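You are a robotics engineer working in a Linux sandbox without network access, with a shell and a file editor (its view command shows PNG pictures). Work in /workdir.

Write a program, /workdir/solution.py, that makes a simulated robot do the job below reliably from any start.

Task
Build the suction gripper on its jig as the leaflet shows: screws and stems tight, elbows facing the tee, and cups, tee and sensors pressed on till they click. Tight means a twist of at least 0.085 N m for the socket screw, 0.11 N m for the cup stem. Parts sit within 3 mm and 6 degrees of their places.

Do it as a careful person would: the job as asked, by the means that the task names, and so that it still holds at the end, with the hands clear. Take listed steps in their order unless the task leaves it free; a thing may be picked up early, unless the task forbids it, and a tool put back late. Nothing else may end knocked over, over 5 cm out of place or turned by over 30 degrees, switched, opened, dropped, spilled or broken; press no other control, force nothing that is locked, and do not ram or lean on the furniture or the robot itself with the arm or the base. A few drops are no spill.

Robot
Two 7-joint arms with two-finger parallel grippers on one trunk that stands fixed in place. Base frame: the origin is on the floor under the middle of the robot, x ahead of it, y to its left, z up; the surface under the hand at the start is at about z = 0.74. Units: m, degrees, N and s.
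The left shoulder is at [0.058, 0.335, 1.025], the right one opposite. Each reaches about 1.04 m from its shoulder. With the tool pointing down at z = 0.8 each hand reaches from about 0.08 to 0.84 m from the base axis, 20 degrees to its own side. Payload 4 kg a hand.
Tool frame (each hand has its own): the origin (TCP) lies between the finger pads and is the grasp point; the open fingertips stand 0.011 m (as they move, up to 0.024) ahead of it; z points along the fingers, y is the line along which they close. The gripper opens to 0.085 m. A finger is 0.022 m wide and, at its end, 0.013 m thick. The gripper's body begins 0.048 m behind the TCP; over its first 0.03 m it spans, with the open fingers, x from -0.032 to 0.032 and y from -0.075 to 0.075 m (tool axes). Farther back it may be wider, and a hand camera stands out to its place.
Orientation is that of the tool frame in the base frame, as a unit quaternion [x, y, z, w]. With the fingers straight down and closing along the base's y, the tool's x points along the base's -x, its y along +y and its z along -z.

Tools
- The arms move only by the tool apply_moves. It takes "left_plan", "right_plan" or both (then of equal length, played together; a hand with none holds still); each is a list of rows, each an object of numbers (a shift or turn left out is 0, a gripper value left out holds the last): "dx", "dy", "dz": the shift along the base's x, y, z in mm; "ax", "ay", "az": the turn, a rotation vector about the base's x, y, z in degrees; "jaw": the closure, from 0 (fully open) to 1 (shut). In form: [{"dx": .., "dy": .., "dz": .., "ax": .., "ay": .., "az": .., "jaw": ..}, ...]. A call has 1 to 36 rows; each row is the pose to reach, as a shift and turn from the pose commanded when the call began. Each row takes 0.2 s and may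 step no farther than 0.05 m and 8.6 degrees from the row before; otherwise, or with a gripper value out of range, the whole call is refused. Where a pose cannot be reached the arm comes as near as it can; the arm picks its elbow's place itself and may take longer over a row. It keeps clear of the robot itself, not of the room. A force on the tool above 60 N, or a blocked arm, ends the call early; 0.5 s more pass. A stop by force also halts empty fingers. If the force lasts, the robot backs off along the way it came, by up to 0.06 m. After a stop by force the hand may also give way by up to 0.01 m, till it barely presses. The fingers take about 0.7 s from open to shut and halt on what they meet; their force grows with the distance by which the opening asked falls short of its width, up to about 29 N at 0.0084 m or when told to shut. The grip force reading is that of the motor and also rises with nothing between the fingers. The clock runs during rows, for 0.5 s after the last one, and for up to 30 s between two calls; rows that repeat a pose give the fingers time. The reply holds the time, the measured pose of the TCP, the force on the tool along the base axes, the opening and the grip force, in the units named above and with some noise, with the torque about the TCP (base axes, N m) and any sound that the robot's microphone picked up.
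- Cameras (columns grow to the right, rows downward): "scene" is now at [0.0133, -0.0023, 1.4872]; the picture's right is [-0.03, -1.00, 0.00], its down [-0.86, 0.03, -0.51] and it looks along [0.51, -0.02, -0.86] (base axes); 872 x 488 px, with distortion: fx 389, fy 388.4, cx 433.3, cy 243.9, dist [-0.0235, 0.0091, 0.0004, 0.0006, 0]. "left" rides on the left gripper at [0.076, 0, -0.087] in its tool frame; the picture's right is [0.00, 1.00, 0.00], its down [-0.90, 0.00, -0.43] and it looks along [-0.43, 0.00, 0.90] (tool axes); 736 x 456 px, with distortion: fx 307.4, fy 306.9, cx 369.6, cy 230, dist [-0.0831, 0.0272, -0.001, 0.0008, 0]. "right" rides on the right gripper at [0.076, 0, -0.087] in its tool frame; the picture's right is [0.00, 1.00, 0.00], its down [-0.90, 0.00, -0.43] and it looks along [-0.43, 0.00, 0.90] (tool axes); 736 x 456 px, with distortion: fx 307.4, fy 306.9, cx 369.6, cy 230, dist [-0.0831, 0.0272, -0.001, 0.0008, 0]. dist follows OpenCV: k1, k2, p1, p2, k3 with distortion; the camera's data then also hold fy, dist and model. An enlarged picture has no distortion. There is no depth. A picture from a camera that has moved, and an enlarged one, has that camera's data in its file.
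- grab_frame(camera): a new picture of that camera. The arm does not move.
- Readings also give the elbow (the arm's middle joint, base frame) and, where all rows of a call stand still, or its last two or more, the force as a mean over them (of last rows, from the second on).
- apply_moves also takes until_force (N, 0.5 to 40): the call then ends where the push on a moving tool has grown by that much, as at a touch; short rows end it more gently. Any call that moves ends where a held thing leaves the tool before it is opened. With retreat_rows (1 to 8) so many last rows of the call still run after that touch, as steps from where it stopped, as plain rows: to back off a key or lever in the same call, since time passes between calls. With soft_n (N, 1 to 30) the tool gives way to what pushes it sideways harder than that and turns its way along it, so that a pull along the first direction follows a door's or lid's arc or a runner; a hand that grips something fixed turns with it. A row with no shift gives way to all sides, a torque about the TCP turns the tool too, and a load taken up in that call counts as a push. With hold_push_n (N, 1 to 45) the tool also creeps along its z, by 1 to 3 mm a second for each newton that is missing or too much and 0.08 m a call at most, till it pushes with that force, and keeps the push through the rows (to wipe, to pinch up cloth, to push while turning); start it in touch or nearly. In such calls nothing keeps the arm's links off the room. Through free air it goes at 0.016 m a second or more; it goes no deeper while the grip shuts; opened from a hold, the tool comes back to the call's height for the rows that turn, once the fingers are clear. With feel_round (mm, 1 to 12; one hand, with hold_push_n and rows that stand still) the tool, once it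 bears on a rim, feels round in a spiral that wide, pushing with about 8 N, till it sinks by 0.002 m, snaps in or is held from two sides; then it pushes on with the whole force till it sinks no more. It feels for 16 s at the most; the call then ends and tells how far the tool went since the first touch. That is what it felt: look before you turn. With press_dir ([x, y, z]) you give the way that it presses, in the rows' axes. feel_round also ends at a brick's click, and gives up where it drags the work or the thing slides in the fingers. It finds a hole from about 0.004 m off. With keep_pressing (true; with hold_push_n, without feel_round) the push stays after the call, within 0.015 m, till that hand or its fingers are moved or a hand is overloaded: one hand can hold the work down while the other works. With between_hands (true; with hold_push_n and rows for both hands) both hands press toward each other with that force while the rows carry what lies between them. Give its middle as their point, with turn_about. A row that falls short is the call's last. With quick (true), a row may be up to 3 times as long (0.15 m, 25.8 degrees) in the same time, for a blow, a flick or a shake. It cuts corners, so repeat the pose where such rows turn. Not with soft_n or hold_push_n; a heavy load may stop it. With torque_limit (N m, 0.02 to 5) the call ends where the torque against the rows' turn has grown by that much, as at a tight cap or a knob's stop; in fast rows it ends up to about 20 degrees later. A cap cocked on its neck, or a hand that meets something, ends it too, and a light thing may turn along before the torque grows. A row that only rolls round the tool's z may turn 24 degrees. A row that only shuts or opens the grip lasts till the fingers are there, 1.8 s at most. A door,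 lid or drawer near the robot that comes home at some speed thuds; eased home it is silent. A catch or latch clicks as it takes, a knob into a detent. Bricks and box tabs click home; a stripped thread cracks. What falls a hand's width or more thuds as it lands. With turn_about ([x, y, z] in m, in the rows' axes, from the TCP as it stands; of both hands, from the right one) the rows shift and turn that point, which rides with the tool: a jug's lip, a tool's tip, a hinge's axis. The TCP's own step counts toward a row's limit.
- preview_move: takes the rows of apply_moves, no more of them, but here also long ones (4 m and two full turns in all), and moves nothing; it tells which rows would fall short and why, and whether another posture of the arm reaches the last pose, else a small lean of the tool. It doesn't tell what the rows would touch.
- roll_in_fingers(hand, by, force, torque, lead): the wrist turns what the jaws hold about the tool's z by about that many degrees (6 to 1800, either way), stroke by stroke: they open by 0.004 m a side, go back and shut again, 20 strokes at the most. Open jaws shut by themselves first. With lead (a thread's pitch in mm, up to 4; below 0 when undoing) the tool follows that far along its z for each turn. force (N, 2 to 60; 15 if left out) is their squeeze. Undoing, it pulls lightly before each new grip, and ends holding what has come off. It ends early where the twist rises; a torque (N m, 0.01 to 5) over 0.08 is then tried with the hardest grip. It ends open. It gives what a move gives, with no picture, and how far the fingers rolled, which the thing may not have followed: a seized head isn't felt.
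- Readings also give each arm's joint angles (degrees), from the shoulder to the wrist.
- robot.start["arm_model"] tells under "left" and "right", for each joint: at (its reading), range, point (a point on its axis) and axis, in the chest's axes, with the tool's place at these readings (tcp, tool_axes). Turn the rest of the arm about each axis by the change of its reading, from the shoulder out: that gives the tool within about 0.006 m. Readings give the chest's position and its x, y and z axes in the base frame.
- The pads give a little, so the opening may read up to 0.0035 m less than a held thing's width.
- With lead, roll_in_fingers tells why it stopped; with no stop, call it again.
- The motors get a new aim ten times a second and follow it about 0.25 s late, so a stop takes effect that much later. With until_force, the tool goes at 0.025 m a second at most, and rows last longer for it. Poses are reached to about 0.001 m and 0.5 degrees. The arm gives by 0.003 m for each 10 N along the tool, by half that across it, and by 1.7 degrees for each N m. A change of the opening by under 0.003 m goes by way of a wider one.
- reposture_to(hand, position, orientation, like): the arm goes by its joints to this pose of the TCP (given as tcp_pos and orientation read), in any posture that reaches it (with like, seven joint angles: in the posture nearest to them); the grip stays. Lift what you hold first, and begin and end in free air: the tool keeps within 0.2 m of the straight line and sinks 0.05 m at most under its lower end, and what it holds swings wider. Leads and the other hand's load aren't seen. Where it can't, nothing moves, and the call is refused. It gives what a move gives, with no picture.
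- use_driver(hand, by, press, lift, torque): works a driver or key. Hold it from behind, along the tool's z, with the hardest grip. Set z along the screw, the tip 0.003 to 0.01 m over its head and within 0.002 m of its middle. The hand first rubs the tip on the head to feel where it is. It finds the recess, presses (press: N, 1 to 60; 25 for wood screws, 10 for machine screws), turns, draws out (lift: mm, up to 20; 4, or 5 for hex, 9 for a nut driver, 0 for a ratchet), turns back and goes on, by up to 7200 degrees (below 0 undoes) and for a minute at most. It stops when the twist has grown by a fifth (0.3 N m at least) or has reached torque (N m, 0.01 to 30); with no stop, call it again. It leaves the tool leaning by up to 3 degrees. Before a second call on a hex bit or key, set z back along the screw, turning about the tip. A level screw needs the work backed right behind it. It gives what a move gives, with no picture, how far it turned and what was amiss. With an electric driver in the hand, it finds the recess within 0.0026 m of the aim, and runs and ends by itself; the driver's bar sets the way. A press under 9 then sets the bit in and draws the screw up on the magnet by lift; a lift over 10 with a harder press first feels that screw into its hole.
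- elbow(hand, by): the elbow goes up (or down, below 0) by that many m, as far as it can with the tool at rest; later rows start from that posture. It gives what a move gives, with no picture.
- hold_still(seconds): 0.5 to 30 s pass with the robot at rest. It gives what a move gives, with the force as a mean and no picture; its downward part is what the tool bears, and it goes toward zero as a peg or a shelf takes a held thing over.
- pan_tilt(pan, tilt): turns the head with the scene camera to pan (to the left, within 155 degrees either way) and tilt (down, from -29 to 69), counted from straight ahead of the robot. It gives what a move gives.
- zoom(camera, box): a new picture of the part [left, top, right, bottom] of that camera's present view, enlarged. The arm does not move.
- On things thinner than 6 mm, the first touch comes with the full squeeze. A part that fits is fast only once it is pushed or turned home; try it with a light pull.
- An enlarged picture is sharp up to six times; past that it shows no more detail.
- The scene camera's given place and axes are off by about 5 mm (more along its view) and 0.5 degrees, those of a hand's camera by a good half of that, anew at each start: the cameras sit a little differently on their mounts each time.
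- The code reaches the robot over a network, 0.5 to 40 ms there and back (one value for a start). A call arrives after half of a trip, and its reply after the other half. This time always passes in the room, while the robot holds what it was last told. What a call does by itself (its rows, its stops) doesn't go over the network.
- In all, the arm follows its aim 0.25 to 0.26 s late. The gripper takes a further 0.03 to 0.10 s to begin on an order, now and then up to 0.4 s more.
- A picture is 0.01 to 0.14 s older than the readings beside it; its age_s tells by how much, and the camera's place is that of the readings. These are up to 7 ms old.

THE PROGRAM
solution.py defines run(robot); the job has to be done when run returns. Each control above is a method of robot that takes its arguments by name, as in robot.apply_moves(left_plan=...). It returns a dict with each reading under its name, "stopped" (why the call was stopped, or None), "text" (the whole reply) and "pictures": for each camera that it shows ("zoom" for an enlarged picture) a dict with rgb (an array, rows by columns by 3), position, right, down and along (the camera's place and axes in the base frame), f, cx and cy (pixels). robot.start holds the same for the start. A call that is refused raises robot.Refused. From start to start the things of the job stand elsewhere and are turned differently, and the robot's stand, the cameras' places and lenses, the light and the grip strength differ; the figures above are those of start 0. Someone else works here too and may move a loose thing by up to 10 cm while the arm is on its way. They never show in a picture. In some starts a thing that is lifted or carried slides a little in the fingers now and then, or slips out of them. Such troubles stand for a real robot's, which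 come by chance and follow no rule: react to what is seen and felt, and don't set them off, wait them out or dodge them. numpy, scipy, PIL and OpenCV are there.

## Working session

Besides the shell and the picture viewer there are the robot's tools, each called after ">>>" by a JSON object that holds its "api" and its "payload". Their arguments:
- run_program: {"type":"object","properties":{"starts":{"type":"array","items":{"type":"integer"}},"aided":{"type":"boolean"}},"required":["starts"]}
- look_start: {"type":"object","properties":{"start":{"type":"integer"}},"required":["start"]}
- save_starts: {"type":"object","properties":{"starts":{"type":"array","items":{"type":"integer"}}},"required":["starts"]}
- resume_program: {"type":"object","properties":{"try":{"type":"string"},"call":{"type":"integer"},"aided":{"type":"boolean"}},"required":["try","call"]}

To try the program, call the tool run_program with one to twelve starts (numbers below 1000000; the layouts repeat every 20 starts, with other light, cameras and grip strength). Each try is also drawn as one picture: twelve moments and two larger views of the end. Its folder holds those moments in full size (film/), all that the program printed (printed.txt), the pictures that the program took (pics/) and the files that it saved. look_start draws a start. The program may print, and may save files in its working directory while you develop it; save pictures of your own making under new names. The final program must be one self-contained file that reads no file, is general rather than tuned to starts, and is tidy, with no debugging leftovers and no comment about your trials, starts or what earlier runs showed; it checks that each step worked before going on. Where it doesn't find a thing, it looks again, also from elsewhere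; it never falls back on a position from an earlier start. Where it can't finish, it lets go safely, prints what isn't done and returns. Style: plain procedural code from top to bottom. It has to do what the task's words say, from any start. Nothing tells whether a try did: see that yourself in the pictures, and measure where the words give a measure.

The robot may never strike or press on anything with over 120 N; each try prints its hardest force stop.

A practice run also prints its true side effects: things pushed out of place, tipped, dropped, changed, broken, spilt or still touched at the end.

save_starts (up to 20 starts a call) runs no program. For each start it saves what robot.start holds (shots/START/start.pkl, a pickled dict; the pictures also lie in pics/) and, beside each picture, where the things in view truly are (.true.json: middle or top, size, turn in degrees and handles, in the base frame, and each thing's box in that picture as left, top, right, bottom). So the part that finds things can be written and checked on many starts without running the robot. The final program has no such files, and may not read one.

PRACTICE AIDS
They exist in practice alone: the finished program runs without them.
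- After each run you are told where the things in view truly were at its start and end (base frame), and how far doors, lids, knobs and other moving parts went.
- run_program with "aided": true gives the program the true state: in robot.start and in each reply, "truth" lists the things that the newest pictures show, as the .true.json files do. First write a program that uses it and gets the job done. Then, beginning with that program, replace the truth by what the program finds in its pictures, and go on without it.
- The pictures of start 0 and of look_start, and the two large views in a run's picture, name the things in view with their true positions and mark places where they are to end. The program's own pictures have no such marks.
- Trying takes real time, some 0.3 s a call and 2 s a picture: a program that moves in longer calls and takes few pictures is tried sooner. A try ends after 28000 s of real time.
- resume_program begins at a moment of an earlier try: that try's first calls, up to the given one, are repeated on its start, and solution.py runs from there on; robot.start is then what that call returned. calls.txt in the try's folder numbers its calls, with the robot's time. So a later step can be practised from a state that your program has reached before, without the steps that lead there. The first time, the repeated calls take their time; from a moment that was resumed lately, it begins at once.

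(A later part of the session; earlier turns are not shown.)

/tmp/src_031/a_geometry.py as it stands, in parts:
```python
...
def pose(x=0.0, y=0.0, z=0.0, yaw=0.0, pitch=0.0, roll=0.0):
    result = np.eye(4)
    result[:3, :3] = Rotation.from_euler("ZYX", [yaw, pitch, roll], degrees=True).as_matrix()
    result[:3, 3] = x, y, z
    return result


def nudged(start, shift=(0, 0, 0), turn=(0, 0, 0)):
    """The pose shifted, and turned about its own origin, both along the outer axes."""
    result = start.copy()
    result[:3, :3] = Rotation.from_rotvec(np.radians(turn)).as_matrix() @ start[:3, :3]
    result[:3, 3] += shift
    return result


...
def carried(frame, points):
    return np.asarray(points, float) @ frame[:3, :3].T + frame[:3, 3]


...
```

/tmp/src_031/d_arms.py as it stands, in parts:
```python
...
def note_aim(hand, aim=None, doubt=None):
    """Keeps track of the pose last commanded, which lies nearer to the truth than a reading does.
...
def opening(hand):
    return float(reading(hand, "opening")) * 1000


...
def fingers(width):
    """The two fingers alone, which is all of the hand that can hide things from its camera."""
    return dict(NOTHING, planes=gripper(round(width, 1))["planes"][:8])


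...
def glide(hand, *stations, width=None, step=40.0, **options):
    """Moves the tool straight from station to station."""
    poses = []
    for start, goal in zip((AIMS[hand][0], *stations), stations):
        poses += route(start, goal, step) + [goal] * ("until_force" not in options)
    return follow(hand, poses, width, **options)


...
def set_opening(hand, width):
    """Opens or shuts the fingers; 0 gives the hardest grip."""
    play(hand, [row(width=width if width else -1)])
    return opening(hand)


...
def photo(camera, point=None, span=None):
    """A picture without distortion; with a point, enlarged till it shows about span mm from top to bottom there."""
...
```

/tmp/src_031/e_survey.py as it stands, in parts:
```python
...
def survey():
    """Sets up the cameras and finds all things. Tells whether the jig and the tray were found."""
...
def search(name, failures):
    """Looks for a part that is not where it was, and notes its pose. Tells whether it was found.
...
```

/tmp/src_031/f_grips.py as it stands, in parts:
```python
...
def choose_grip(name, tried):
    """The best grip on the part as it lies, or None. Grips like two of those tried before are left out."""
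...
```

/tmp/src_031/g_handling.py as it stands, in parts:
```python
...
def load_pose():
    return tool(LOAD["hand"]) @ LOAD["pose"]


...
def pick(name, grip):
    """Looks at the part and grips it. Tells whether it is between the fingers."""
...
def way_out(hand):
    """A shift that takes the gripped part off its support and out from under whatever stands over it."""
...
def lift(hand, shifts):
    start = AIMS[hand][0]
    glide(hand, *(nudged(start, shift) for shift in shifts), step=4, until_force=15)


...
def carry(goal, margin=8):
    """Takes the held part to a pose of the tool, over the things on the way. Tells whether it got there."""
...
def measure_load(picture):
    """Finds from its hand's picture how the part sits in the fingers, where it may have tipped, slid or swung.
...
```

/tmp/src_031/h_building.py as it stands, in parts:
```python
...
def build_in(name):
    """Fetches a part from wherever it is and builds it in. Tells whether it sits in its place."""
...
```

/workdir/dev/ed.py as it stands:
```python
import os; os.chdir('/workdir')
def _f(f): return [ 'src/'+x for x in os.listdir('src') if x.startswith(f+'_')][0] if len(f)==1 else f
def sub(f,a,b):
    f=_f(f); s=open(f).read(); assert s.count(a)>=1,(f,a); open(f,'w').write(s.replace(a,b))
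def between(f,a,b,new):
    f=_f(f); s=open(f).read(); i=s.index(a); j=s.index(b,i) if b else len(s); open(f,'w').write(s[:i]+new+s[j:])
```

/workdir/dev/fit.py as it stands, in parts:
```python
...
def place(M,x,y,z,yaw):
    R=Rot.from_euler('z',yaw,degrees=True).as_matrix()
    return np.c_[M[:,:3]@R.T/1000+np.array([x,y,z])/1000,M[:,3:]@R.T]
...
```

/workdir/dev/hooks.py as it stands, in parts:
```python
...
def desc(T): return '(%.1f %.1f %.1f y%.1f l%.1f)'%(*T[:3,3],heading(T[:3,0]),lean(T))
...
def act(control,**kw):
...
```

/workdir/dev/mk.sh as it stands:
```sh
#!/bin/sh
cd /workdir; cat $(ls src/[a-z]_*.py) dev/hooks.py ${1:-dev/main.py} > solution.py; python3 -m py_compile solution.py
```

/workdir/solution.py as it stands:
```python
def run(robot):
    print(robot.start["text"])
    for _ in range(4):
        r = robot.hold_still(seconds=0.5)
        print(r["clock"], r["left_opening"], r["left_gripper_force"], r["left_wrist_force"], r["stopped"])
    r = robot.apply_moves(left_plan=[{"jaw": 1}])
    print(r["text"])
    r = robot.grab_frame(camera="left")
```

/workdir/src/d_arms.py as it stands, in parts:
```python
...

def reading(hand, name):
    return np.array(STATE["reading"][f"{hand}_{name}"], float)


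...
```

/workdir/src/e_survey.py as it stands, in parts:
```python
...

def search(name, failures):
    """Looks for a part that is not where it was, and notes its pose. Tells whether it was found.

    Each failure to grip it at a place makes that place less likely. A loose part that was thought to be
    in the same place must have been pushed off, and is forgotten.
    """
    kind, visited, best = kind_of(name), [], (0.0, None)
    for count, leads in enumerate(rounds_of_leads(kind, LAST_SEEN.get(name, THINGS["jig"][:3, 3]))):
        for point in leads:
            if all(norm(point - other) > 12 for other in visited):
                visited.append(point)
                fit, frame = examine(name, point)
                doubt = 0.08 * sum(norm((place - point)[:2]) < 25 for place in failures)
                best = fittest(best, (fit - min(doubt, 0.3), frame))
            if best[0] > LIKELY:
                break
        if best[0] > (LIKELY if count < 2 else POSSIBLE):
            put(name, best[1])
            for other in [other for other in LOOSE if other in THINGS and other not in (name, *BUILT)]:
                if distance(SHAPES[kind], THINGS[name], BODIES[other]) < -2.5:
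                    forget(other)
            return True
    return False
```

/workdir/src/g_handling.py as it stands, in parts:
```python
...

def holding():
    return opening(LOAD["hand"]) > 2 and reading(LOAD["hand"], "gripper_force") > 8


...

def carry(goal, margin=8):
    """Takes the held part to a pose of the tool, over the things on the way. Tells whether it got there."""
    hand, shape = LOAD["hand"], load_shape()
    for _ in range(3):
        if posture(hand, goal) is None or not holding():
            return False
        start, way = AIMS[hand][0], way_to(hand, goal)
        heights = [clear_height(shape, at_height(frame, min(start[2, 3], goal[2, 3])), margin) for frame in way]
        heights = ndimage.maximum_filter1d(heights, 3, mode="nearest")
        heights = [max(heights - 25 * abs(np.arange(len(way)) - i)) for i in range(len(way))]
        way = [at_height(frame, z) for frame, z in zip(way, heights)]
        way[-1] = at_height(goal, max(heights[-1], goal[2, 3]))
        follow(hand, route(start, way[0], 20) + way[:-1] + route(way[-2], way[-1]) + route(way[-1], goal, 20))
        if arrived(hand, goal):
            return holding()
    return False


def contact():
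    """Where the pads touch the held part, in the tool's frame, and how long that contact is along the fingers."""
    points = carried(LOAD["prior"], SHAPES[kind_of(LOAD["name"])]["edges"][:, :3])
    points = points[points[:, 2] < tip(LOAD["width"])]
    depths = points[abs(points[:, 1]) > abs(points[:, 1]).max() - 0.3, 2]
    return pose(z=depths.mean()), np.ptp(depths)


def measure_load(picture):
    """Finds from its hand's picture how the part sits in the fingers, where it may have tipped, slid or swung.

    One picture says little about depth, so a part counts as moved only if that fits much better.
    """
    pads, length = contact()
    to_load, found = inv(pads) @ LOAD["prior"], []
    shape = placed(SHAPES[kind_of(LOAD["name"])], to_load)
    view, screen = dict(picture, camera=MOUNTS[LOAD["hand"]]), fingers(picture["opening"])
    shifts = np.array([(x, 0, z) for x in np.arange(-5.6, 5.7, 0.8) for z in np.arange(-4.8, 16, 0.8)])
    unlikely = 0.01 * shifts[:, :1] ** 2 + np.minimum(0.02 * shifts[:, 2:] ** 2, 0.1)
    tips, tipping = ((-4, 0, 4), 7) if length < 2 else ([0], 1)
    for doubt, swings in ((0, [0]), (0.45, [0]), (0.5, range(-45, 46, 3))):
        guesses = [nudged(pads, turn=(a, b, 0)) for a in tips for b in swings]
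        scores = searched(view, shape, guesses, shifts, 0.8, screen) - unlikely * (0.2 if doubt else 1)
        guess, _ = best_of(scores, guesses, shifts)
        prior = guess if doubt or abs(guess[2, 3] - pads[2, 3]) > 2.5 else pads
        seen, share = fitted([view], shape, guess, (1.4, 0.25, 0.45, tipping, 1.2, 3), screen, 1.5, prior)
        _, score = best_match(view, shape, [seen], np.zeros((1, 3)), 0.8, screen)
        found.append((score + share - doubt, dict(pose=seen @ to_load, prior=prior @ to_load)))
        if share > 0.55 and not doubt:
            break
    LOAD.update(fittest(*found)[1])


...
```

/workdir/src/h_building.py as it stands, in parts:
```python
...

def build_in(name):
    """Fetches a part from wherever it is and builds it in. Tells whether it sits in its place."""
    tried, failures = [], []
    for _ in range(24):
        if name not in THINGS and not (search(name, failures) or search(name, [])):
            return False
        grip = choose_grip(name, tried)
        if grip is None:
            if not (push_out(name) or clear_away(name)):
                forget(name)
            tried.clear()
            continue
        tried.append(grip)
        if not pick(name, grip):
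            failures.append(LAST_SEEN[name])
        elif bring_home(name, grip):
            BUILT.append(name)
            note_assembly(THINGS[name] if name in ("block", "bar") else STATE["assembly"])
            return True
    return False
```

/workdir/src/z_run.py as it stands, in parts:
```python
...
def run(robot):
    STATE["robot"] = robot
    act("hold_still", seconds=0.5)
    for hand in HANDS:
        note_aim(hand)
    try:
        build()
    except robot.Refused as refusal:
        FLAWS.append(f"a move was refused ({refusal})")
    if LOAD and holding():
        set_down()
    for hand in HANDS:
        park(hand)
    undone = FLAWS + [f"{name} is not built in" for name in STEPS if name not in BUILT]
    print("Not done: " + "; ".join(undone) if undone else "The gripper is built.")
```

```bash
cd /workdir; cat > /tmp/e1.py <<'EOF'
exec(open('/workdir/dev/ed.py').read())
sub('g','''def holding():
    return opening(LOAD["hand"]) > 2 and reading(LOAD["hand"], "gripper_force") > 8
''','''def squeezing(hand):
    return reading(hand, "gripper_force") > 8


def holding():
    """Tells whether the part is still between the fingers. A grip that has gone slack is shut again first."""
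    hand = LOAD["hand"]
    if opening(hand) > 2 and not squeezing(hand):
        set_opening(hand, 0)
    return opening(hand) > 2
''')
sub('g','def carry(goal, margin=8):','def carry(goal, margin=15):')
sub('g','''    points = points[points[:, 2] < tip(LOAD["width"])]
''','''    points = points[points[:, 2] < max(tip(LOAD["width"]), points[:, 2].min() + 1)]
''')
sub('g','''    shifts = np.array([(x, 0, z) for x in np.arange(-5.6, 5.7, 0.8) for z in np.arange(-4.8, 16, 0.8)])
''','''    bite = np.clip(tip(LOAD["width"]) - carried(pads, shape["corners"])[:, 2].min() - 0.5, 0.4, 16)
    shifts = np.array([(x, 0, z) for x in np.arange(-5.6, 5.7, 0.8) for z in np.arange(-4.8, bite, 0.8)])
''')
sub('d','''def reading(hand, name):''','''def clock():
    return STATE["reading"]["clock"]


def reading(hand, name):''')
sub('e','''def search(name, failures):
    """Looks for a part that is not where it was, and notes its pose. Tells whether it was found.
''','''def search(name, failures, until):
    """Looks for a part that is not where it was, and notes its pose. Tells whether it was found by that time.
''')
sub('e','''        for point in leads:
            if all(''','''        for point in leads:
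            if clock() > until:
                return False
            if all(''')
sub('h','''def build_in(name):
    """Fetches a part from wherever it is and builds it in. Tells whether it sits in its place."""
    tried, failures = [], []
    for _ in range(24):
        if name not in THINGS and not (search(name, failures) or search(name, [])):
''','''def build_in(name, patience=1500):
    """Fetches a part from wherever it is and builds it in, trying for so many seconds. Tells whether it is in."""
    tried, failures, until = [], [], clock() + patience
    while clock() < until:
        if name not in THINGS and not any(search(name, doubts, until) for doubts in (failures, [])):
''')
sub('z','''    except robot.Refused as refusal:
        FLAWS.append(f"a move was refused ({refusal})")
    if LOAD and holding():
''','''    except Exception as error:
        FLAWS.append(f"the work was broken off by {error!r}")
    if LOAD and squeezing(LOAD["hand"]) and holding():
''')
EOF
python3 /tmp/e1.py; python3 dev/unused.py; awk 'length>120' src/*.py; cat dev/hooks.py; cat dev/main.py; cat dev/t39.py; ls /tmp/*.pkl
```

```text
unused ['run'] dups []
turned unused  undefined {'step'} shadows 
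glide unused  undefined {'width', 'step'} shadows 
swing unused {None} undefined  shadows 

# ---- dev hooks
import pickle,sys,time,traceback
OUT=open('out.txt','w',buffering=1); DEPTH=[0]; NPIC=[0]; CAP=[3000]; TAG=['']
def desc(T): return '(%.1f %.1f %.1f y%.1f l%.1f)'%(*T[:3,3],heading(T[:3,0]),lean(T))
def short(v):
    if isinstance(v,np.ndarray): return desc(v) if v.shape==(4,4) else str(np.round(v,1).tolist()) if v.size<8 else 'arr'
    if isinstance(v,(float,np.floating)): return '%.2f'%v
    if isinstance(v,dict): return 'pic%d'%v['n'] if 'n' in v else '.'
    if isinstance(v,(list,tuple)): return '['+' '.join(short(x) for x in v[:6])+']'
    return str(v)
def log(*a): print('%6.1f'%STATE.get('reading',{}).get('clock',0),' '*DEPTH[0]+' '.join(x if isinstance(x,str) else short(x) for x in a),file=OUT)
_photo=photo; _act=act; NCALL=[0]
def act(control,**kw):
    r=_act(control,**kw); NCALL[0]+=1
    if r.get('clock',0)>CAP[0]: raise RuntimeError('dev time cap')
    if control=='zoom': STATE['raw']=camera_pose(r['pictures']['zoom'])
    if 'truth' in r and control in('zoom','grab_frame'): STATE['truth']=r['truth']
    for h in HANDS:
        if control!='zoom' and h+'_elbow' in r and (r[h+'_elbow'][2]<1.08 or TAG[1:]) and (kw.get('hand')==h or h+'_plan' in kw): log('ELBOW #%d'%NCALL[0],control,h,measured(h),reading(h,'elbow')*1000,reading(h,'joint angles').round())
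    heard=[l for l in r['text'].splitlines() if 'heard' in l]
    if control!='zoom' and (r['stopped'] or heard or 'hold_push_n' in kw):
        h=kw.get('hand') or ('left' if 'left_plan' in kw else 'right')
        log('! #%d'%NCALL[0],h,measured(h),'F',reading(h,'wrist_force'),'op',opening(h),*heard,str(r['stopped'] or '').replace('the force on the tool changed by as much as was asked','force').replace('; the commanded pose is now the measured','')[:110],str({k:round(float(v),1) for k,v in kw.items() if k in('hold_push_n','feel_round')} or ''))
    return r
def photo(camera,point=None,span=None):
    p=_photo(camera,point,span)
    q={k:v for k,v in p.items() if k!='rgb'}; q['png']=cv2.imencode('.jpg',p['rgb'],[cv2.IMWRITE_JPEG_QUALITY,97])[1]
    q.update(raw=STATE['raw'],tag=TAG[0] or sys._getframe(1).f_code.co_name,point=point,truth=STATE.get('truth'),reading={k:v for k,v in STATE['reading'].items() if k not in('pictures','truth','text')},mount=MOUNTS[camera].copy(),scene_mount=MOUNTS['scene'].copy(),
      things=dict(THINGS),load=dict(LOAD),built=list(BUILT),assembly=STATE.get('assembly'),n=NPIC[0],call=NCALL[0])
    with open('pics.pkl','ab') as f: pickle.dump(q,f)
    p['n']=NPIC[0]; NPIC[0]+=1
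    return p
def truth_near(name,point):
    word={'dowel':'pin'}.get(kind_of(name),kind_of(name))
    c=[t for t in STATE.get('truth') or [] if t['name'].endswith(word)]
    if not c: return ''
    t=min(c,key=lambda t:norm(np.array(t['centre'])*1000-point))
    return 'TRUE %s y%s t%s'%(short(np.array(t['centre'])*1000-point),t['yaw'],t['tilt'])
def traced(fname,enter=True,after=None):
    f=globals()[fname]
    def g(*a,**k):
        if enter: log('>',fname,'#%d'%NCALL[0],*a)
        DEPTH[0]+=1; t=time.process_time()
        try: r=f(*a,**k)
        finally: DEPTH[0]-=1
        t=time.process_time()-t
        log("<",fname,*(() if enter else a[:1] if fname=="choose_grip" else a[:3]),'=',r,*(after(r,*a) if after else ()),'%.0fs'%t if t>2 else '')
        return r
    globals()[fname]=g
def _mid(name,T): return carried(T,middle(SHAPES[kind_of(name)]))
def _where(name): return (THINGS[name],truth_near(name,BODIES[name]['centre'])) if name in THINGS else ()
for n in 'survey build_in search push_out hand_over set_down insert tighten run_down'.split(): traced(n)
_screw_home=screw_home
def screw_home(h,n):
    r=_screw_home(h,n)
    if 'truth' in STATE['robot'].start:
        withdraw(h,28 if 'stem' in n else 18,20); view_of(h,n); log('< ended',n,truth_near(n,_mid(n,seat_of(n))))
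    return r
for n in 'calibrate find_fixture measure_fixture choose_grip pick carry is_fast start_thread press_till_click inspect sight_assembly askew pinch'.split(): traced(n,False)
traced('look',False,lambda r,h,n:_where(n)); traced('examine',True,lambda r,n,p,*a:(truth_near(n,p if r[1] is None else _mid(n,r[1])),)); traced('way_out',False)
traced('find_loose_part',False,lambda r,n,p:_where(n))
traced('measure_load',False,lambda r,p:(LOAD['pose'],'prior',LOAD['prior'],truth_near(LOAD['name'],_mid(LOAD['name'],load_pose()))))
traced('seen_on_assembly',False,lambda r,p,n:('seat',seat_of(n),truth_near(n,_mid(n,seat_of(n)))))
traced('push_down',False,lambda r,*a:('foot',load_pose()))
_twist=twist
def twist(h,a):
    r=_twist(h,a); log('twist',r,'yaw',tool_yaw(tool(h)),'op',opening(h)); return r
_fitted=fitted; _best=best_match; _spots=spots
def fitted(pictures,*a,**k):
    r=_fitted(pictures,*a,**k)
    who=sys._getframe(1).f_code.co_name
    if who not in('fitted_part','matched'): log('  fit',who,pictures,'share',r[1])
    return r
def best_match(*a,**k):
    r=_best(*a,**k); who=sys._getframe(1).f_code.co_name
    if who in('seen_on_assembly',): log('  fit match',who,r[1])
    return r
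def spots(kind,pictures,*a,**k):
    r=_spots(kind,pictures,*a,**k)
    log('  spots',pictures,*[str(x.round().astype(int).tolist()) for x in r]); return r
_matched=matched
def matched(p,*a):
    r=_matched(p,*a); log('  fit matched',p,r[0],r[1]); return r

_run=run
def run(robot):
    try: _run(robot)
    except Exception:
        traceback.print_exc(file=OUT); print("STOPPED BY", repr(sys.exc_info()[1]))
    log('end', *BUILT)
# new measure_load on the dataset
import sys,os,re; sys.path.insert(0,'/workdir/dev')
from lib import *
S=[p for p in pickle.load(open('/tmp/loads2.pkl','rb')) if p['t'] is not None]
part=int(sys.argv[1]); old={(r['run'],r['n']):r['old'] for r in pickle.load(open('/tmp/cands%d.pkl'%part,'rb'))}
bad=lambda e: abs(e[0])>2.2 or abs(e[3])>9 or abs(e[2])>4
nb=no=0; E=[]
for p in S[part::2]:
    restore(p); k=kind_of(LOAD['name']); picture=opened(p)
    t=carried(inv(p['tool']),np.array(p['t']['centre'])*1000)
    err=lambda T:np.r_[t-carried(T,middle(SHAPES[k])),min(p['t']['tilt'],180-p['t']['tilt'])-lean(p['tool']@T)]
    measure_load(picture); e=err(LOAD['pose']); o=old[p['run'],p['n']]; nb+=bad(e); no+=bad(o)
    if np.abs(e-o)[:3].max()>1: print(p['run'],p['n'],k,'old',o.round(1),'new',e.round(1),'BAD' if bad(e) and not bad(o) else 'fixed' if bad(o) and not bad(e) else '')
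print('bad old',no,'new',nb)
/tmp/cands0.pkl
/tmp/cands1.pkl
/tmp/ds.pkl
/tmp/lay0.pkl
/tmp/lay1.pkl
/tmp/lay10.pkl
/tmp/lay11.pkl
/tmp/lay2.pkl
/tmp/lay3.pkl
/tmp/lay4.pkl
/tmp/lay5.pkl
/tmp/lay6.pkl
/tmp/lay7.pkl
/tmp/lay8.pkl
/tmp/lay9.pkl
/tmp/loads2.pkl
```

```bash
cd /workdir; cat > dev/main_p33.py <<'EOF'

def run(robot):
    STATE["robot"] = robot
    act("hold_still", seconds=0.5)
    for hand in HANDS:
        note_aim(hand)
    survey()
    name="stem 1"
    grip=choose_grip(name,[])
    print(pick(name,grip), opening(grip.hand), reading(grip.hand,"gripper_force"))
    lift(grip.hand, way_out(grip.hand))
    glide(grip.hand, nudged(AIMS[grip.hand][0],(0,0,40)))
    for i in range(3):
        t=clock(); set_opening(grip.hand,0); print(clock()-t, opening(grip.hand), reading(grip.hand,"gripper_force"), holding())
    p=photo(grip.hand, load_pose()[:3,3], 130); measure_load(p); print(desc(LOAD["pose"]), desc(LOAD["prior"]))
EOF
dev/mk.sh dev/main_p33.py; (OMP_NUM_THREADS=1 python3 dev/t39.py 0 > /tmp/t39_0.txt 2>&1 &) ; echo ok
```

```text
ok
```

>>> {"api": "run_program", "payload": {"starts": [64], "aided": true}}

```text
start 64: the program ran to its end; ended at 78 s after 38 calls; force stops 0; side effects: twin stem1 is still touched; picture: runs/033_start64/film.png
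truly, at the start (base frame, m): head block middle [0.463, -0.308, 0.76], turned -147.0 degrees; cross bar middle [0.556, 0.067, 0.76], turned -95.0 degrees; dowel pin middle [0.377, 0.248, 0.757], turned -93.0 degrees; banjo elbow middle [0.3, -0.133, 0.746], turned 6.0 degrees; brass spacer middle [0.319, -0.169, 0.745], turned 117.0 degrees; dowel pin middle [0.432, 0.246, 0.757], turned -93.0 degrees; banjo elbow middle [0.562, -0.15, 0.746], turned -25.0 degrees; brass spacer middle [0.572, -0.066, 0.745], turned -47.0 degrees; socket screw middle [0.383, 0.356, 0.755], turned -93.0 degrees; socket screw middle [0.38, 0.302, 0.755], turned -93.0 degrees; cup stem middle [0.438, 0.353, 0.772], turned -93.0 degrees; cup stem middle [0.435, 0.299, 0.772], turned -93.0 degrees; suction cup middle [0.498, -0.157, 0.749], turned 170.0 degrees; suction cup middle [0.365, -0.139, 0.749], turned 158.0 degrees; plate sensor middle [0.492, 0.351, 0.773], turned -93.0 degrees; plate sensor middle [0.49, 0.297, 0.773], turned -93.0 degrees
truly, at the end (base frame, m): head block middle [0.463, -0.308, 0.76], turned -147.0 degrees; cross bar middle [0.556, 0.067, 0.76], turned -95.0 degrees; dowel pin middle [0.377, 0.248, 0.757], turned -93.0 degrees; banjo elbow middle [0.3, -0.133, 0.746], turned 6.0 degrees; brass spacer middle [0.319, -0.169, 0.745], turned 117.0 degrees; dowel pin middle [0.432, 0.246, 0.757], turned -93.0 degrees; banjo elbow middle [0.562, -0.15, 0.746], turned -25.0 degrees; brass spacer middle [0.572, -0.066, 0.745], turned -47.0 degrees; socket screw middle [0.383, 0.356, 0.755], turned -93.0 degrees; socket screw middle [0.38, 0.302, 0.755], turned -93.0 degrees; cup stem middle [0.438, 0.353, 0.772], turned -93.0 degrees; cup stem middle [0.436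, 0.3, 0.827], turned -93.0 degrees; suction cup middle [0.498, -0.157, 0.749], turned 170.0 degrees; suction cup middle [0.365, -0.139, 0.749], turned 158.0 degrees; plate sensor middle [0.492, 0.351, 0.773], turned -93.0 degrees; plate sensor middle [0.49, 0.297, 0.773], turned -93.0 degrees
True 9.1 33.5
0.7000000000000028 9.1 33.7 True
0.7999999999999972 9.1 34.5 True
0.7000000000000028 9.1 33.9 True
(1.6 -0.1 52.6 y89.5 l179.7) (0.2 -0.0 52.5 y90.0 l180.0)
```

```bash
cd /workdir; cat src/a_geometry.py src/c_vision.py; cat /tmp/t39_0.txt
```

```text
"""Builds the suction gripper on its jig, in the order of the leaflet.

Lengths are in mm, angles in degrees, and a pose is a 4 x 4 matrix in the base frame.
A part's own frame has its origin in the middle of its foot and z up, as it sits when built in.
"""
import collections
import functools
import itertools

import cv2
import numpy as np
from scipy import ndimage
from scipy.spatial.transform import Rotation

inv = np.linalg.inv
norm = np.linalg.norm


# ---------------------------------------------------------------- poses

def pose(x=0.0, y=0.0, z=0.0, yaw=0.0, pitch=0.0, roll=0.0):
    result = np.eye(4)
    result[:3, :3] = Rotation.from_euler("ZYX", [yaw, pitch, roll], degrees=True).as_matrix()
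    result[:3, 3] = x, y, z
    return result


def nudged(start, shift=(0, 0, 0), turn=(0, 0, 0)):
    """The pose shifted, and turned about its own origin, both along the outer axes."""
    result = start.copy()
    result[:3, :3] = Rotation.from_rotvec(np.radians(turn)).as_matrix() @ start[:3, :3]
    result[:3, 3] += shift
    return result


def at_height(start, z):
    return nudged(start, (0, 0, z - start[2, 3]))


def turn_between(start, end):
    return np.degrees(Rotation.from_matrix(end[:3, :3] @ start[:3, :3].T).as_rotvec())


def carried(frame, points):
    return np.asarray(points, float) @ frame[:3, :3].T + frame[:3, 3]


def unit(vectors):
    return vectors / np.maximum(norm(vectors, axis=-1, keepdims=True), 1e-9)


def heading(vector):
    return np.degrees(np.arctan2(vector[1], vector[0]))


def angle_between(a, b):
    return np.degrees(np.arccos(np.clip(unit(np.asarray(a, float)) @ unit(np.asarray(b, float)), -1, 1)))


def lean(frame):
    return angle_between(frame[:3, 2], (0, 0, 1))


def wrapped(angle, period=360.0):
    return (angle + period / 2) % period - period / 2


# ---------------------------------------------------------------- shapes
# A shape is a set of convex bodies: "planes" bound them, "skin" holds points on them
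# (place, normal, colour) and "edges" holds points on their edges (place, direction,
# the normals of the two faces, and whether the edge shows only as an outline).

SIDES = 20
PLAIN, DARK, RED, GREEN, BLUE, BRASS, ORANGE = range(7)
NOTHING = dict(planes=np.zeros((0, SIDES + 2, 4)), edges=np.zeros((0, 13)), skin=np.zeros((0, 7)),
               corners=np.zeros((0, 3)))


def spaced(a, b, step):
    count = max(int(norm(np.subtract(b, a)) / step + 0.5), 1)
    return a + np.outer((np.arange(count) + 0.5) / count, np.subtract(b, a))


def around(count, radius, z):
    angles = np.arange(count) * 2 * np.pi / count
    return np.c_[radius * np.cos(angles), radius * np.sin(angles), np.full(count, z)]


def rows_of(*columns):
    count = max(len(column) for column in columns if np.ndim(column) == 2)
    return np.hstack([np.broadcast_to(column, (count, np.shape(column)[-1])) for column in columns])


def bounds(lower, upper):
    sides = unit(np.cross(np.roll(lower, -1, 0) - lower, upper - lower))
    planes = np.vstack([np.c_[sides, (sides * lower).sum(1)], [0, 0, -1, -lower[0, 2]], [0, 0, 1, upper[0, 2]]])
    return np.pad(planes, ((0, SIDES - len(lower)), (0, 0)), mode="edge")


def prism(lower, upper, colour=PLAIN, step=None):
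    """The body between two level polygons."""
    planes = bounds(lower, upper)
    step = step or np.clip(np.ptp(np.vstack([lower, upper]), axis=0).max() / 50, 0.8, 4.0)
    edges, skin = [], []
    for i in range(len(lower)):
        j = (i + 1) % len(lower)
        for a, b, other in ((lower[i], lower[j], (0, 0, -1)), (upper[i], upper[j], (0, 0, 1)),
                            (lower[j], upper[j], planes[j, :3])):
            edges.append(rows_of(spaced(a, b, step), unit(b - a), planes[i, :3], other, [0]))
        for a, b in zip(spaced(lower[i], lower[j], 4 * step), spaced(upper[i], upper[j], 4 * step)):
            skin.append(rows_of(spaced(a, b, 4 * step), planes[i, :3], [colour]))
            for rim, level, facing in ((a, lower, -1), (b, upper, 1)):
                skin.append(rows_of([0.7 * rim + 0.3 * level.mean(0)], (0, 0, facing), [colour]))
    return dict(planes=planes[None], edges=np.vstack(edges), skin=np.vstack(skin), corners=np.vstack([lower, upper]))


def box(x0, x1, y0, y1, z0, z1, colour=PLAIN, step=None):
    corners = np.array([[x0, y0], [x1, y0], [x1, y1], [x0, y1]], float)
    return prism(rows_of(corners, [z0]), rows_of(corners, [z1]), colour, step)


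def turned(*profile, step=0.8):
    """A round body from its profile, foot first: (radius, height), with a colour wherever a new one begins."""
    points = np.array([point[:2] for point in profile], float)
    normals = np.vstack([(0, -1), unit(np.diff(points, axis=0))[:, ::-1] * (1, -1), (0, 1)])
    planes, edges, skin, corners, colour = [], [], [], [], PLAIN
    for i, (radius, z) in enumerate(points):
        count = int(2 * np.pi * radius / step)
        soft = normals[i] @ normals[i + 1] > 0.5 and not (i and len(profile[i]) > 2)
        colour = profile[i][2] if len(profile[i]) > 2 else colour
        edges.append(rows_of(around(count, radius, z), np.cross((0, 0, 1), around(count, 1, 0)),
                             around(count, *normals[i]), around(count, *normals[i + 1]), [soft]))
        corners.append(around(8, radius, z))
        if i in (0, len(points) - 1):
            skin.append(rows_of(around(12, 0.8 * radius, z), (0, 0, 1 if i else -1), [colour]))
        if i + 1 < len(points) and points[i + 1, 1] > z:
            planes.append(bounds(around(SIDES, radius, z), around(SIDES, *points[i + 1])))
            faces = around(96, *normals[i + 1])[1::2]
            slope = unit(points[i + 1] - points[i])
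            for point in spaced(points[i], points[i + 1], step):
                edges.append(rows_of(around(48, *point), around(48, *slope), faces, np.roll(faces, 1, 0), [1]))
            for point in spaced(points[i], points[i + 1], 4 * step):
                skin.append(rows_of(around(12, *point), around(12, *normals[i + 1]), [colour]))
    return dict(planes=np.array(planes), edges=np.vstack(edges), skin=np.vstack(skin), corners=np.vstack(corners))


def circle(x, y, z, radius, facing=1, step=1.0):
    """The rim of a hole, or a mark, on a face that looks up (1) or down (-1)."""
    count = int(2 * np.pi * radius / step)
    return dict(NOTHING, edges=rows_of(around(count, radius, z) + (x, y, 0), np.cross((0, 0, 1), around(count, 1, 0)),
                                       (0, 0, facing), (0, 0, facing), [0]))


def lines(facing, step, *ends):
    """Straight marks that show from the side that they face."""
    return dict(NOTHING, edges=np.vstack([rows_of(spaced(a, b, step), unit(np.subtract(b, a)), facing, facing, [0])
                                          for a, b in ends]))


def joined(*shapes):
    return {key: np.concatenate([shape[key] for shape in (NOTHING, *shapes)]) for key in NOTHING}


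def placed(shape, frame):
    turn, shift = frame[:3, :3].T, frame[:3, 3]
    normals = shape["planes"][..., :3] @ turn
    edges, skin = shape["edges"], shape["skin"]
    return dict(planes=np.dstack([normals, shape["planes"][..., 3] + normals @ shift]),
                edges=np.c_[edges[:, :3] @ turn + shift, (edges[:, 3:12].reshape(-1, 3) @ turn).reshape(-1, 9),
                            edges[:, 12]],
                skin=np.c_[skin[:, :3] @ turn + shift, skin[:, 3:6] @ turn, skin[:, 6]],
                corners=shape["corners"] @ turn + shift)


def in_sight(points, eye, planes):
    """Tells for each point whether no body stands between it and the eye."""
    if not len(planes) or not len(points):
        return np.ones(len(points), bool)
    flat = planes.reshape(-1, 4).astype(np.float32)
    at_point = points.astype(np.float32) @ flat[:, :3].T - flat[:, 3] + 0.2
    at_eye = flat[:, :3] @ eye.astype(np.float32) - flat[:, 3]
    fall = at_point - at_eye
    crossing = at_point / np.where(fall == 0, np.float32(1e-6), fall)
    shape = (len(points), *planes.shape[:2])
    enters = np.where(fall > 0, crossing, np.float32(0)).reshape(shape).max(2)
    leaves = np.where(fall <= 0, crossing, np.float32(1)).reshape(shape).min(2)
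    return ~(np.maximum(enters, 0) < np.minimum(leaves, 1)).any(1)


def outline(shape, frame, eye, screen=NOTHING, most=500):
    """The shape's edges that the eye can see when it stands at this pose, in the shape's frame."""
    edges = shape["edges"]
    own_eye = carried(inv(frame), eye)
    ray = own_eye - edges[:, :3]
    first, second = (ray * edges[:, 6:9]).sum(1) > 0, (ray * edges[:, 9:12]).sum(1) > 0
    edges = thinned(edges[np.where(edges[:, 12] > 0, first ^ second, first | second)], most)
    edges = edges[in_sight(edges[:, :3], own_eye, shape["planes"])]
    return edges[in_sight(carried(frame, edges[:, :3]), eye, screen["planes"]), :6]


def thinned(rows, most):
    return rows if len(rows) <= most else rows[np.linspace(0, len(rows) - 1, most).astype(int)]


def gaps(points, planes):
    """How far each point is from the bodies at least; below 0 where it is inside one."""
    result = np.full(len(points), np.inf)
    points = np.asarray(points, np.float32).T
    for body in planes.astype(np.float32):
        result = np.minimum(result, (body[:, :3] @ points - body[:, 3:]).max(0))
    return result


def middle(shape):
    return (shape["edges"][:, :3].min(0) + shape["edges"][:, :3].max(0)) / 2


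def grid(radius, step):
    """Level shifts that fill a disc."""
    ticks = np.arange(-int(radius / step), int(radius / step) + 1) * step
    shifts = np.array(np.meshgrid(ticks, ticks, [0.0])).reshape(3, -1).T
    return shifts[norm(shifts, axis=1) <= radius]


# ---------------------------------------------------------------- finding shapes in pictures

HUES = {RED: (5, 20, 0.4), GREEN: (140, 40, 0.3), BLUE: (213, 25, 0.42), BRASS: (40, 35, 0.2), ORANGE: (26, 18, 0.45)}


def project(picture, points):
    local = carried(inv(picture["camera"]), points)
    return local[..., :2] / np.maximum(local[..., 2:], 1.0) * picture["f"] + picture["centre"]


def sampled(image, pixels, border=cv2.BORDER_CONSTANT):
    pixels = np.clip(pixels, -9999, 9999).astype(np.float32)
    return cv2.remap(image, pixels[..., 0], pixels[..., 1], cv2.INTER_LINEAR, borderMode=border)


def pixels_per_mm(picture, point):
    return picture["f"] / max(carried(inv(picture["camera"]), point)[2], 1.0)


def drawn(picture, edges, frame):
    """Where these edges fall in the picture, and their directions there."""
    pixels = project(picture, carried(frame, edges[:, :3]))
    return pixels, unit(project(picture, carried(frame, edges[:, :3] + 0.1 * edges[:, 3:6])) - pixels)


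def within(picture, pixels, margin=4):
    return ((pixels > margin) & (pixels < np.array(picture["rgb"].shape[1::-1]) - margin)).all(-1)


def tones(picture):
    if "tones" not in picture:
        picture["tones"] = cv2.GaussianBlur(np.sqrt(picture["rgb"].astype(np.float32) + 4), (0, 0), 1.0)
    return picture["tones"]


def edge_field(picture):
    """For each pixel, the doubled direction of the edge there, weak ones counting almost as strong ones."""
    if "field" not in picture:
        across, along = (cv2.Sobel(tones(picture), cv2.CV_32F, *order) / 8 for order in ((1, 0), (0, 1)))
        field = np.dstack([(across ** 2 - along ** 2).sum(2), 2 * (across * along).sum(2)])
        strength = np.sqrt(norm(field, axis=2, keepdims=True)) + 1e-6
        picture["field"] = field / (strength * (strength + 0.25))
    return picture["field"]


def colour_map(picture, colour):
    """How well each pixel fits that colour, from 0 to 1."""
    if colour not in picture:
        smooth = cv2.GaussianBlur(picture["rgb"].astype(np.float32) / 255, (0, 0), 0.8)
        hue, saturation, value = cv2.split(cv2.cvtColor(smooth, cv2.COLOR_RGB2HSV))
        if colour == DARK:
            match = np.clip((0.55 - value / np.percentile(value, 75)) / 0.15, 0, 1)
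        else:
            wanted, width, least = HUES[colour]
            match = np.clip(2 - 2 * abs(wrapped(hue - wanted)) / width, 0, 1)
            match *= np.clip((saturation - least) / 0.15, 0, 1)
        picture[colour] = match.astype(np.float32)
    return picture[colour]


def searched(picture, shape, guesses, shifts, step, screen=NOTHING):
    """How well the shape fits the picture at each shift (rows) of each guess (columns)."""
    eye, view = picture["camera"][:3, 3], inv(picture["camera"])
    centre = carried(guesses[0], middle(shape))
    blur = max(0.5 * step * pixels_per_mm(picture, centre + shifts.mean(0)), 0.7)
    field = cv2.GaussianBlur(edge_field(picture), (0, 0), blur) * np.float32(np.hypot(1, blur / 2))
    cells = np.unique(np.round((shifts - shifts.mean(0)) / (0.25 * norm(centre + shifts.mean(0) - eye))),
                      axis=0, return_inverse=True)[1].ravel()
    scores = np.zeros((len(shifts), len(guesses)))
    for cell in range(cells.max() + 1):
        mean = shifts[cells == cell].mean(0)
        moves = ((shifts[cells == cell] - mean) @ view[:3, :3].T).astype(np.float32)[:, None]

        def swept(points):
            local = carried(view @ frame, points).astype(np.float32) + moves
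            return local[..., :2] * (np.float32(picture["f"]) / np.maximum(local[..., 2:], 1)) + picture["centre"]

        for i, guess in enumerate(guesses):
            frame = nudged(guess, mean)
            edges = outline(shape, frame, eye, screen, 140)
            pixels, directions = drawn(picture, edges, frame)
            edges, directions = edges[within(picture, pixels, -20)], directions[within(picture, pixels, -20)]
            if len(edges) < 10:
                continue
            doubled = np.c_[directions[:, 1] ** 2 - directions[:, 0] ** 2, -2 * directions[:, 0] * directions[:, 1]]
            score = (sampled(field, swept(edges[:, :3])) * doubled).sum((1, 2)) / max(len(edges), 30)
            skin = coloured_skin(shape, frame, eye, screen)
            matches = [sampled(colour_map(picture, colour), swept(skin[skin[:, 6] == colour, :3])).mean(1)
                       for colour in np.unique(skin[:, 6])]
            fit = np.mean(matches, 0) if matches else float((shape["skin"][:, 6] == PLAIN).all())
            scores[cells == cell, i] = score * (0.25 + 0.75 * fit)
    return scores


def coloured_skin(shape, frame, eye, screen):
    own_eye = carried(inv(frame), eye)
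    skin = shape["skin"][shape["skin"][:, 6] != PLAIN]
    skin = thinned(skin[(unit(own_eye - skin[:, :3]) * skin[:, 3:6]).sum(1) > 0.25], 60)
    skin = skin[in_sight(skin[:, :3], own_eye, shape["planes"])]
    return skin[in_sight(carried(frame, skin[:, :3]), eye, screen["planes"])]


def best_of(scores, guesses, shifts):
    shift, guess = np.unravel_index(scores.argmax(), scores.shape)
    return nudged(guesses[guess], shifts[shift]), scores.max()


def peaks(scores, guesses, shifts, apart, count):
    """The best few poses with their scores, no two of them on one level nearer to each other than apart."""
    for _ in range(count):
        yield best_of(scores, guesses, shifts)
        offsets = shifts - shifts[scores.max(1).argmax()]
        scores[(norm(offsets, axis=1) < apart) & (abs(offsets[:, 2]) < 3)] = 0


def best_match(picture, shape, guesses, shifts, step, screen=NOTHING):
    return best_of(searched(picture, shape, guesses, shifts, step, screen), guesses, shifts)


def edge_offsets(picture, pixels, directions, reach):
    """How far beside each pixel the picture has an edge of that direction, and whether it has one."""
    normals = directions[:, ::-1] * (1, -1)
    steps = np.arange(-reach - 2, reach + 2.01, 0.5)
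    line = pixels[:, None] + steps[None, :, None] * normals[:, None]
    profile = sum(sampled(tones(picture), line + aside * directions[:, None], cv2.BORDER_REPLICATE)
                  for aside in (-3, -1.5, 0, 1.5, 3)) / 5
    slope = 2 * norm(ndimage.gaussian_filter1d(profile, 1.2, axis=1, order=1, mode="nearest"), axis=2)
    before, here, after = slope[:, 3:-5], slope[:, 4:-4], slope[:, 5:-3]
    merit = np.where((here >= before) & (here >= after) & (here > 0.07), here / (here + 0.3), 0)
    best = np.argmax(merit * np.exp(-(steps[4:-4] / reach) ** 2), axis=1)
    rows = np.arange(len(pixels))
    before, here, after = before[rows, best], here[rows, best], after[rows, best]
    offsets = steps[4:-4][best] + 0.25 * (before - after) / np.minimum(before - 2 * here + after, -1e-6)
    return offsets, normals, merit[rows, best] * within(picture, pixels)


def fitted(pictures, shape, guess, slack, screen=NOTHING, reach=2.0, prior=None):
    """Moves the shape from the guess on to the edges in the pictures.

    slack holds how far it may be from the prior: three shifts and three turns along the outer axes.
    Gives the pose, and the share of the shape's visible edges that the pictures bear out.
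    """
    prior = guess if prior is None else prior
    slack = np.maximum(np.array(slack, float), 1e-3)
    frame, share = guess, 0.0
    for stage in (1.0, 0.6, 0.35, 0.15, 0.0):
        rows, wants, merits, widths = [], [], [], []
        for picture in pictures:
            edges = outline(shape, frame, picture["camera"][:3, 3], screen, 900)
            pixels, directions = drawn(picture, edges, frame)
            shown = within(picture, pixels)
            if shown.sum() < 6:
                continue
            edges, pixels, directions = edges[shown], pixels[shown], directions[shown]
            points = carried(frame, edges[:, :3])
            scale = pixels_per_mm(picture, points.mean(0))
            width = max(stage * reach * scale, 0.45 * scale, 2.0)
            offsets, normals, merit = edge_offsets(picture, pixels, directions, np.ceil(width))
            pull = np.stack([((project(picture, points + axis * 0.01) - pixels) * normals).sum(1) * 100
                             for axis in np.eye(3)], 1)
            rows.append(np.c_[pull, np.radians(np.cross(points - frame[:3, 3], pull))])
            wants.append(offsets)
            merits.append(merit)
            widths.append(np.full(len(merit), width))
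        if not rows:
            return guess, 0.0
        rows, wants, merits, widths = (np.concatenate(item) for item in (rows, wants, merits, widths))
        astray = np.r_[frame[:3, 3] - prior[:3, 3], turn_between(prior, frame)]
        step = np.zeros(6)
        for _ in range(8):
            weights = merits / (1 + (3 * (wants - rows @ step) / widths) ** 2) ** 2 / widths ** 2
            weights *= min(1.0, 150 / len(weights))
            step = np.linalg.solve(rows.T * weights @ rows + np.diag(slack ** -2),
                                   rows.T * weights @ wants - astray / slack ** 2)
        frame = nudged(frame, step[:3], step[3:])
        share = float(np.mean(np.minimum(merits * 2.5, 1) * (np.abs(wants - rows @ step) < widths - 0.9)))
    return frame, share

022_start6 51 elbow old [-3.8  0.2  4.3 -0.9] new [-1.8  0.1  8.  26. ] 
025_start33 139 sensor old [-0.6  0.1  4.9 11.1] new [ 0.3  0.1 -1.9 -0.9] fixed
027_start1 25 bar old [ 2.5 -0.2 -0.2 -0. ] new [ 0.  -0.2 -0.3  0. ] fixed
027_start12 31 bar old [ 3.5 -0.1 -4.1  2.8] new [ 1.2 -0.  -2.3  0.1] fixed
028_start12 15 block old [-11.1  -0.4  -2.4  24.7] new [-3.2 -0.4 -3.5  6.6] 
028_start12 17 block old [-13.3  -0.4 -15.3  56.5] new [ 1.2 -0.4 -0.2 10.6] 
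030_start56 47 elbow old [-1.1  0.7  0.5 -2.9] new [-0.2  0.6 -0.5  2.6] 
030_start62 70 spacer old [-4.3 -0.2  5.7  0.8] new [-0.  -0.2  0.2  0.9] fixed
030_start62 72 spacer old [ 0.1  0.2  3.4 14.8] new [ 1.9  0.4 -2.   0.4] fixed
bad old 15 new 10
```

```bash
cd /workdir; cat src/[a-z]_*.py > solution.py; python3 -m py_compile solution.py; wc solution.py; md5sum solution.py; rm -rf /tmp/src_034; cp -r src /tmp/src_034; grep -n -i -E "open\(|truth|pickle|start [0-9]|debug|todo" solution.py; df -h /workdir | tail -1
```

```text
 2065 12749 98586 solution.py
2cc4d1b0491aa378943aff98a2249ce7  solution.py
624:    """Keeps track of the pose last commanded, which lies nearer to the truth than a reading does.
/dev/vda        252G  5.1G   77G   7% /
```

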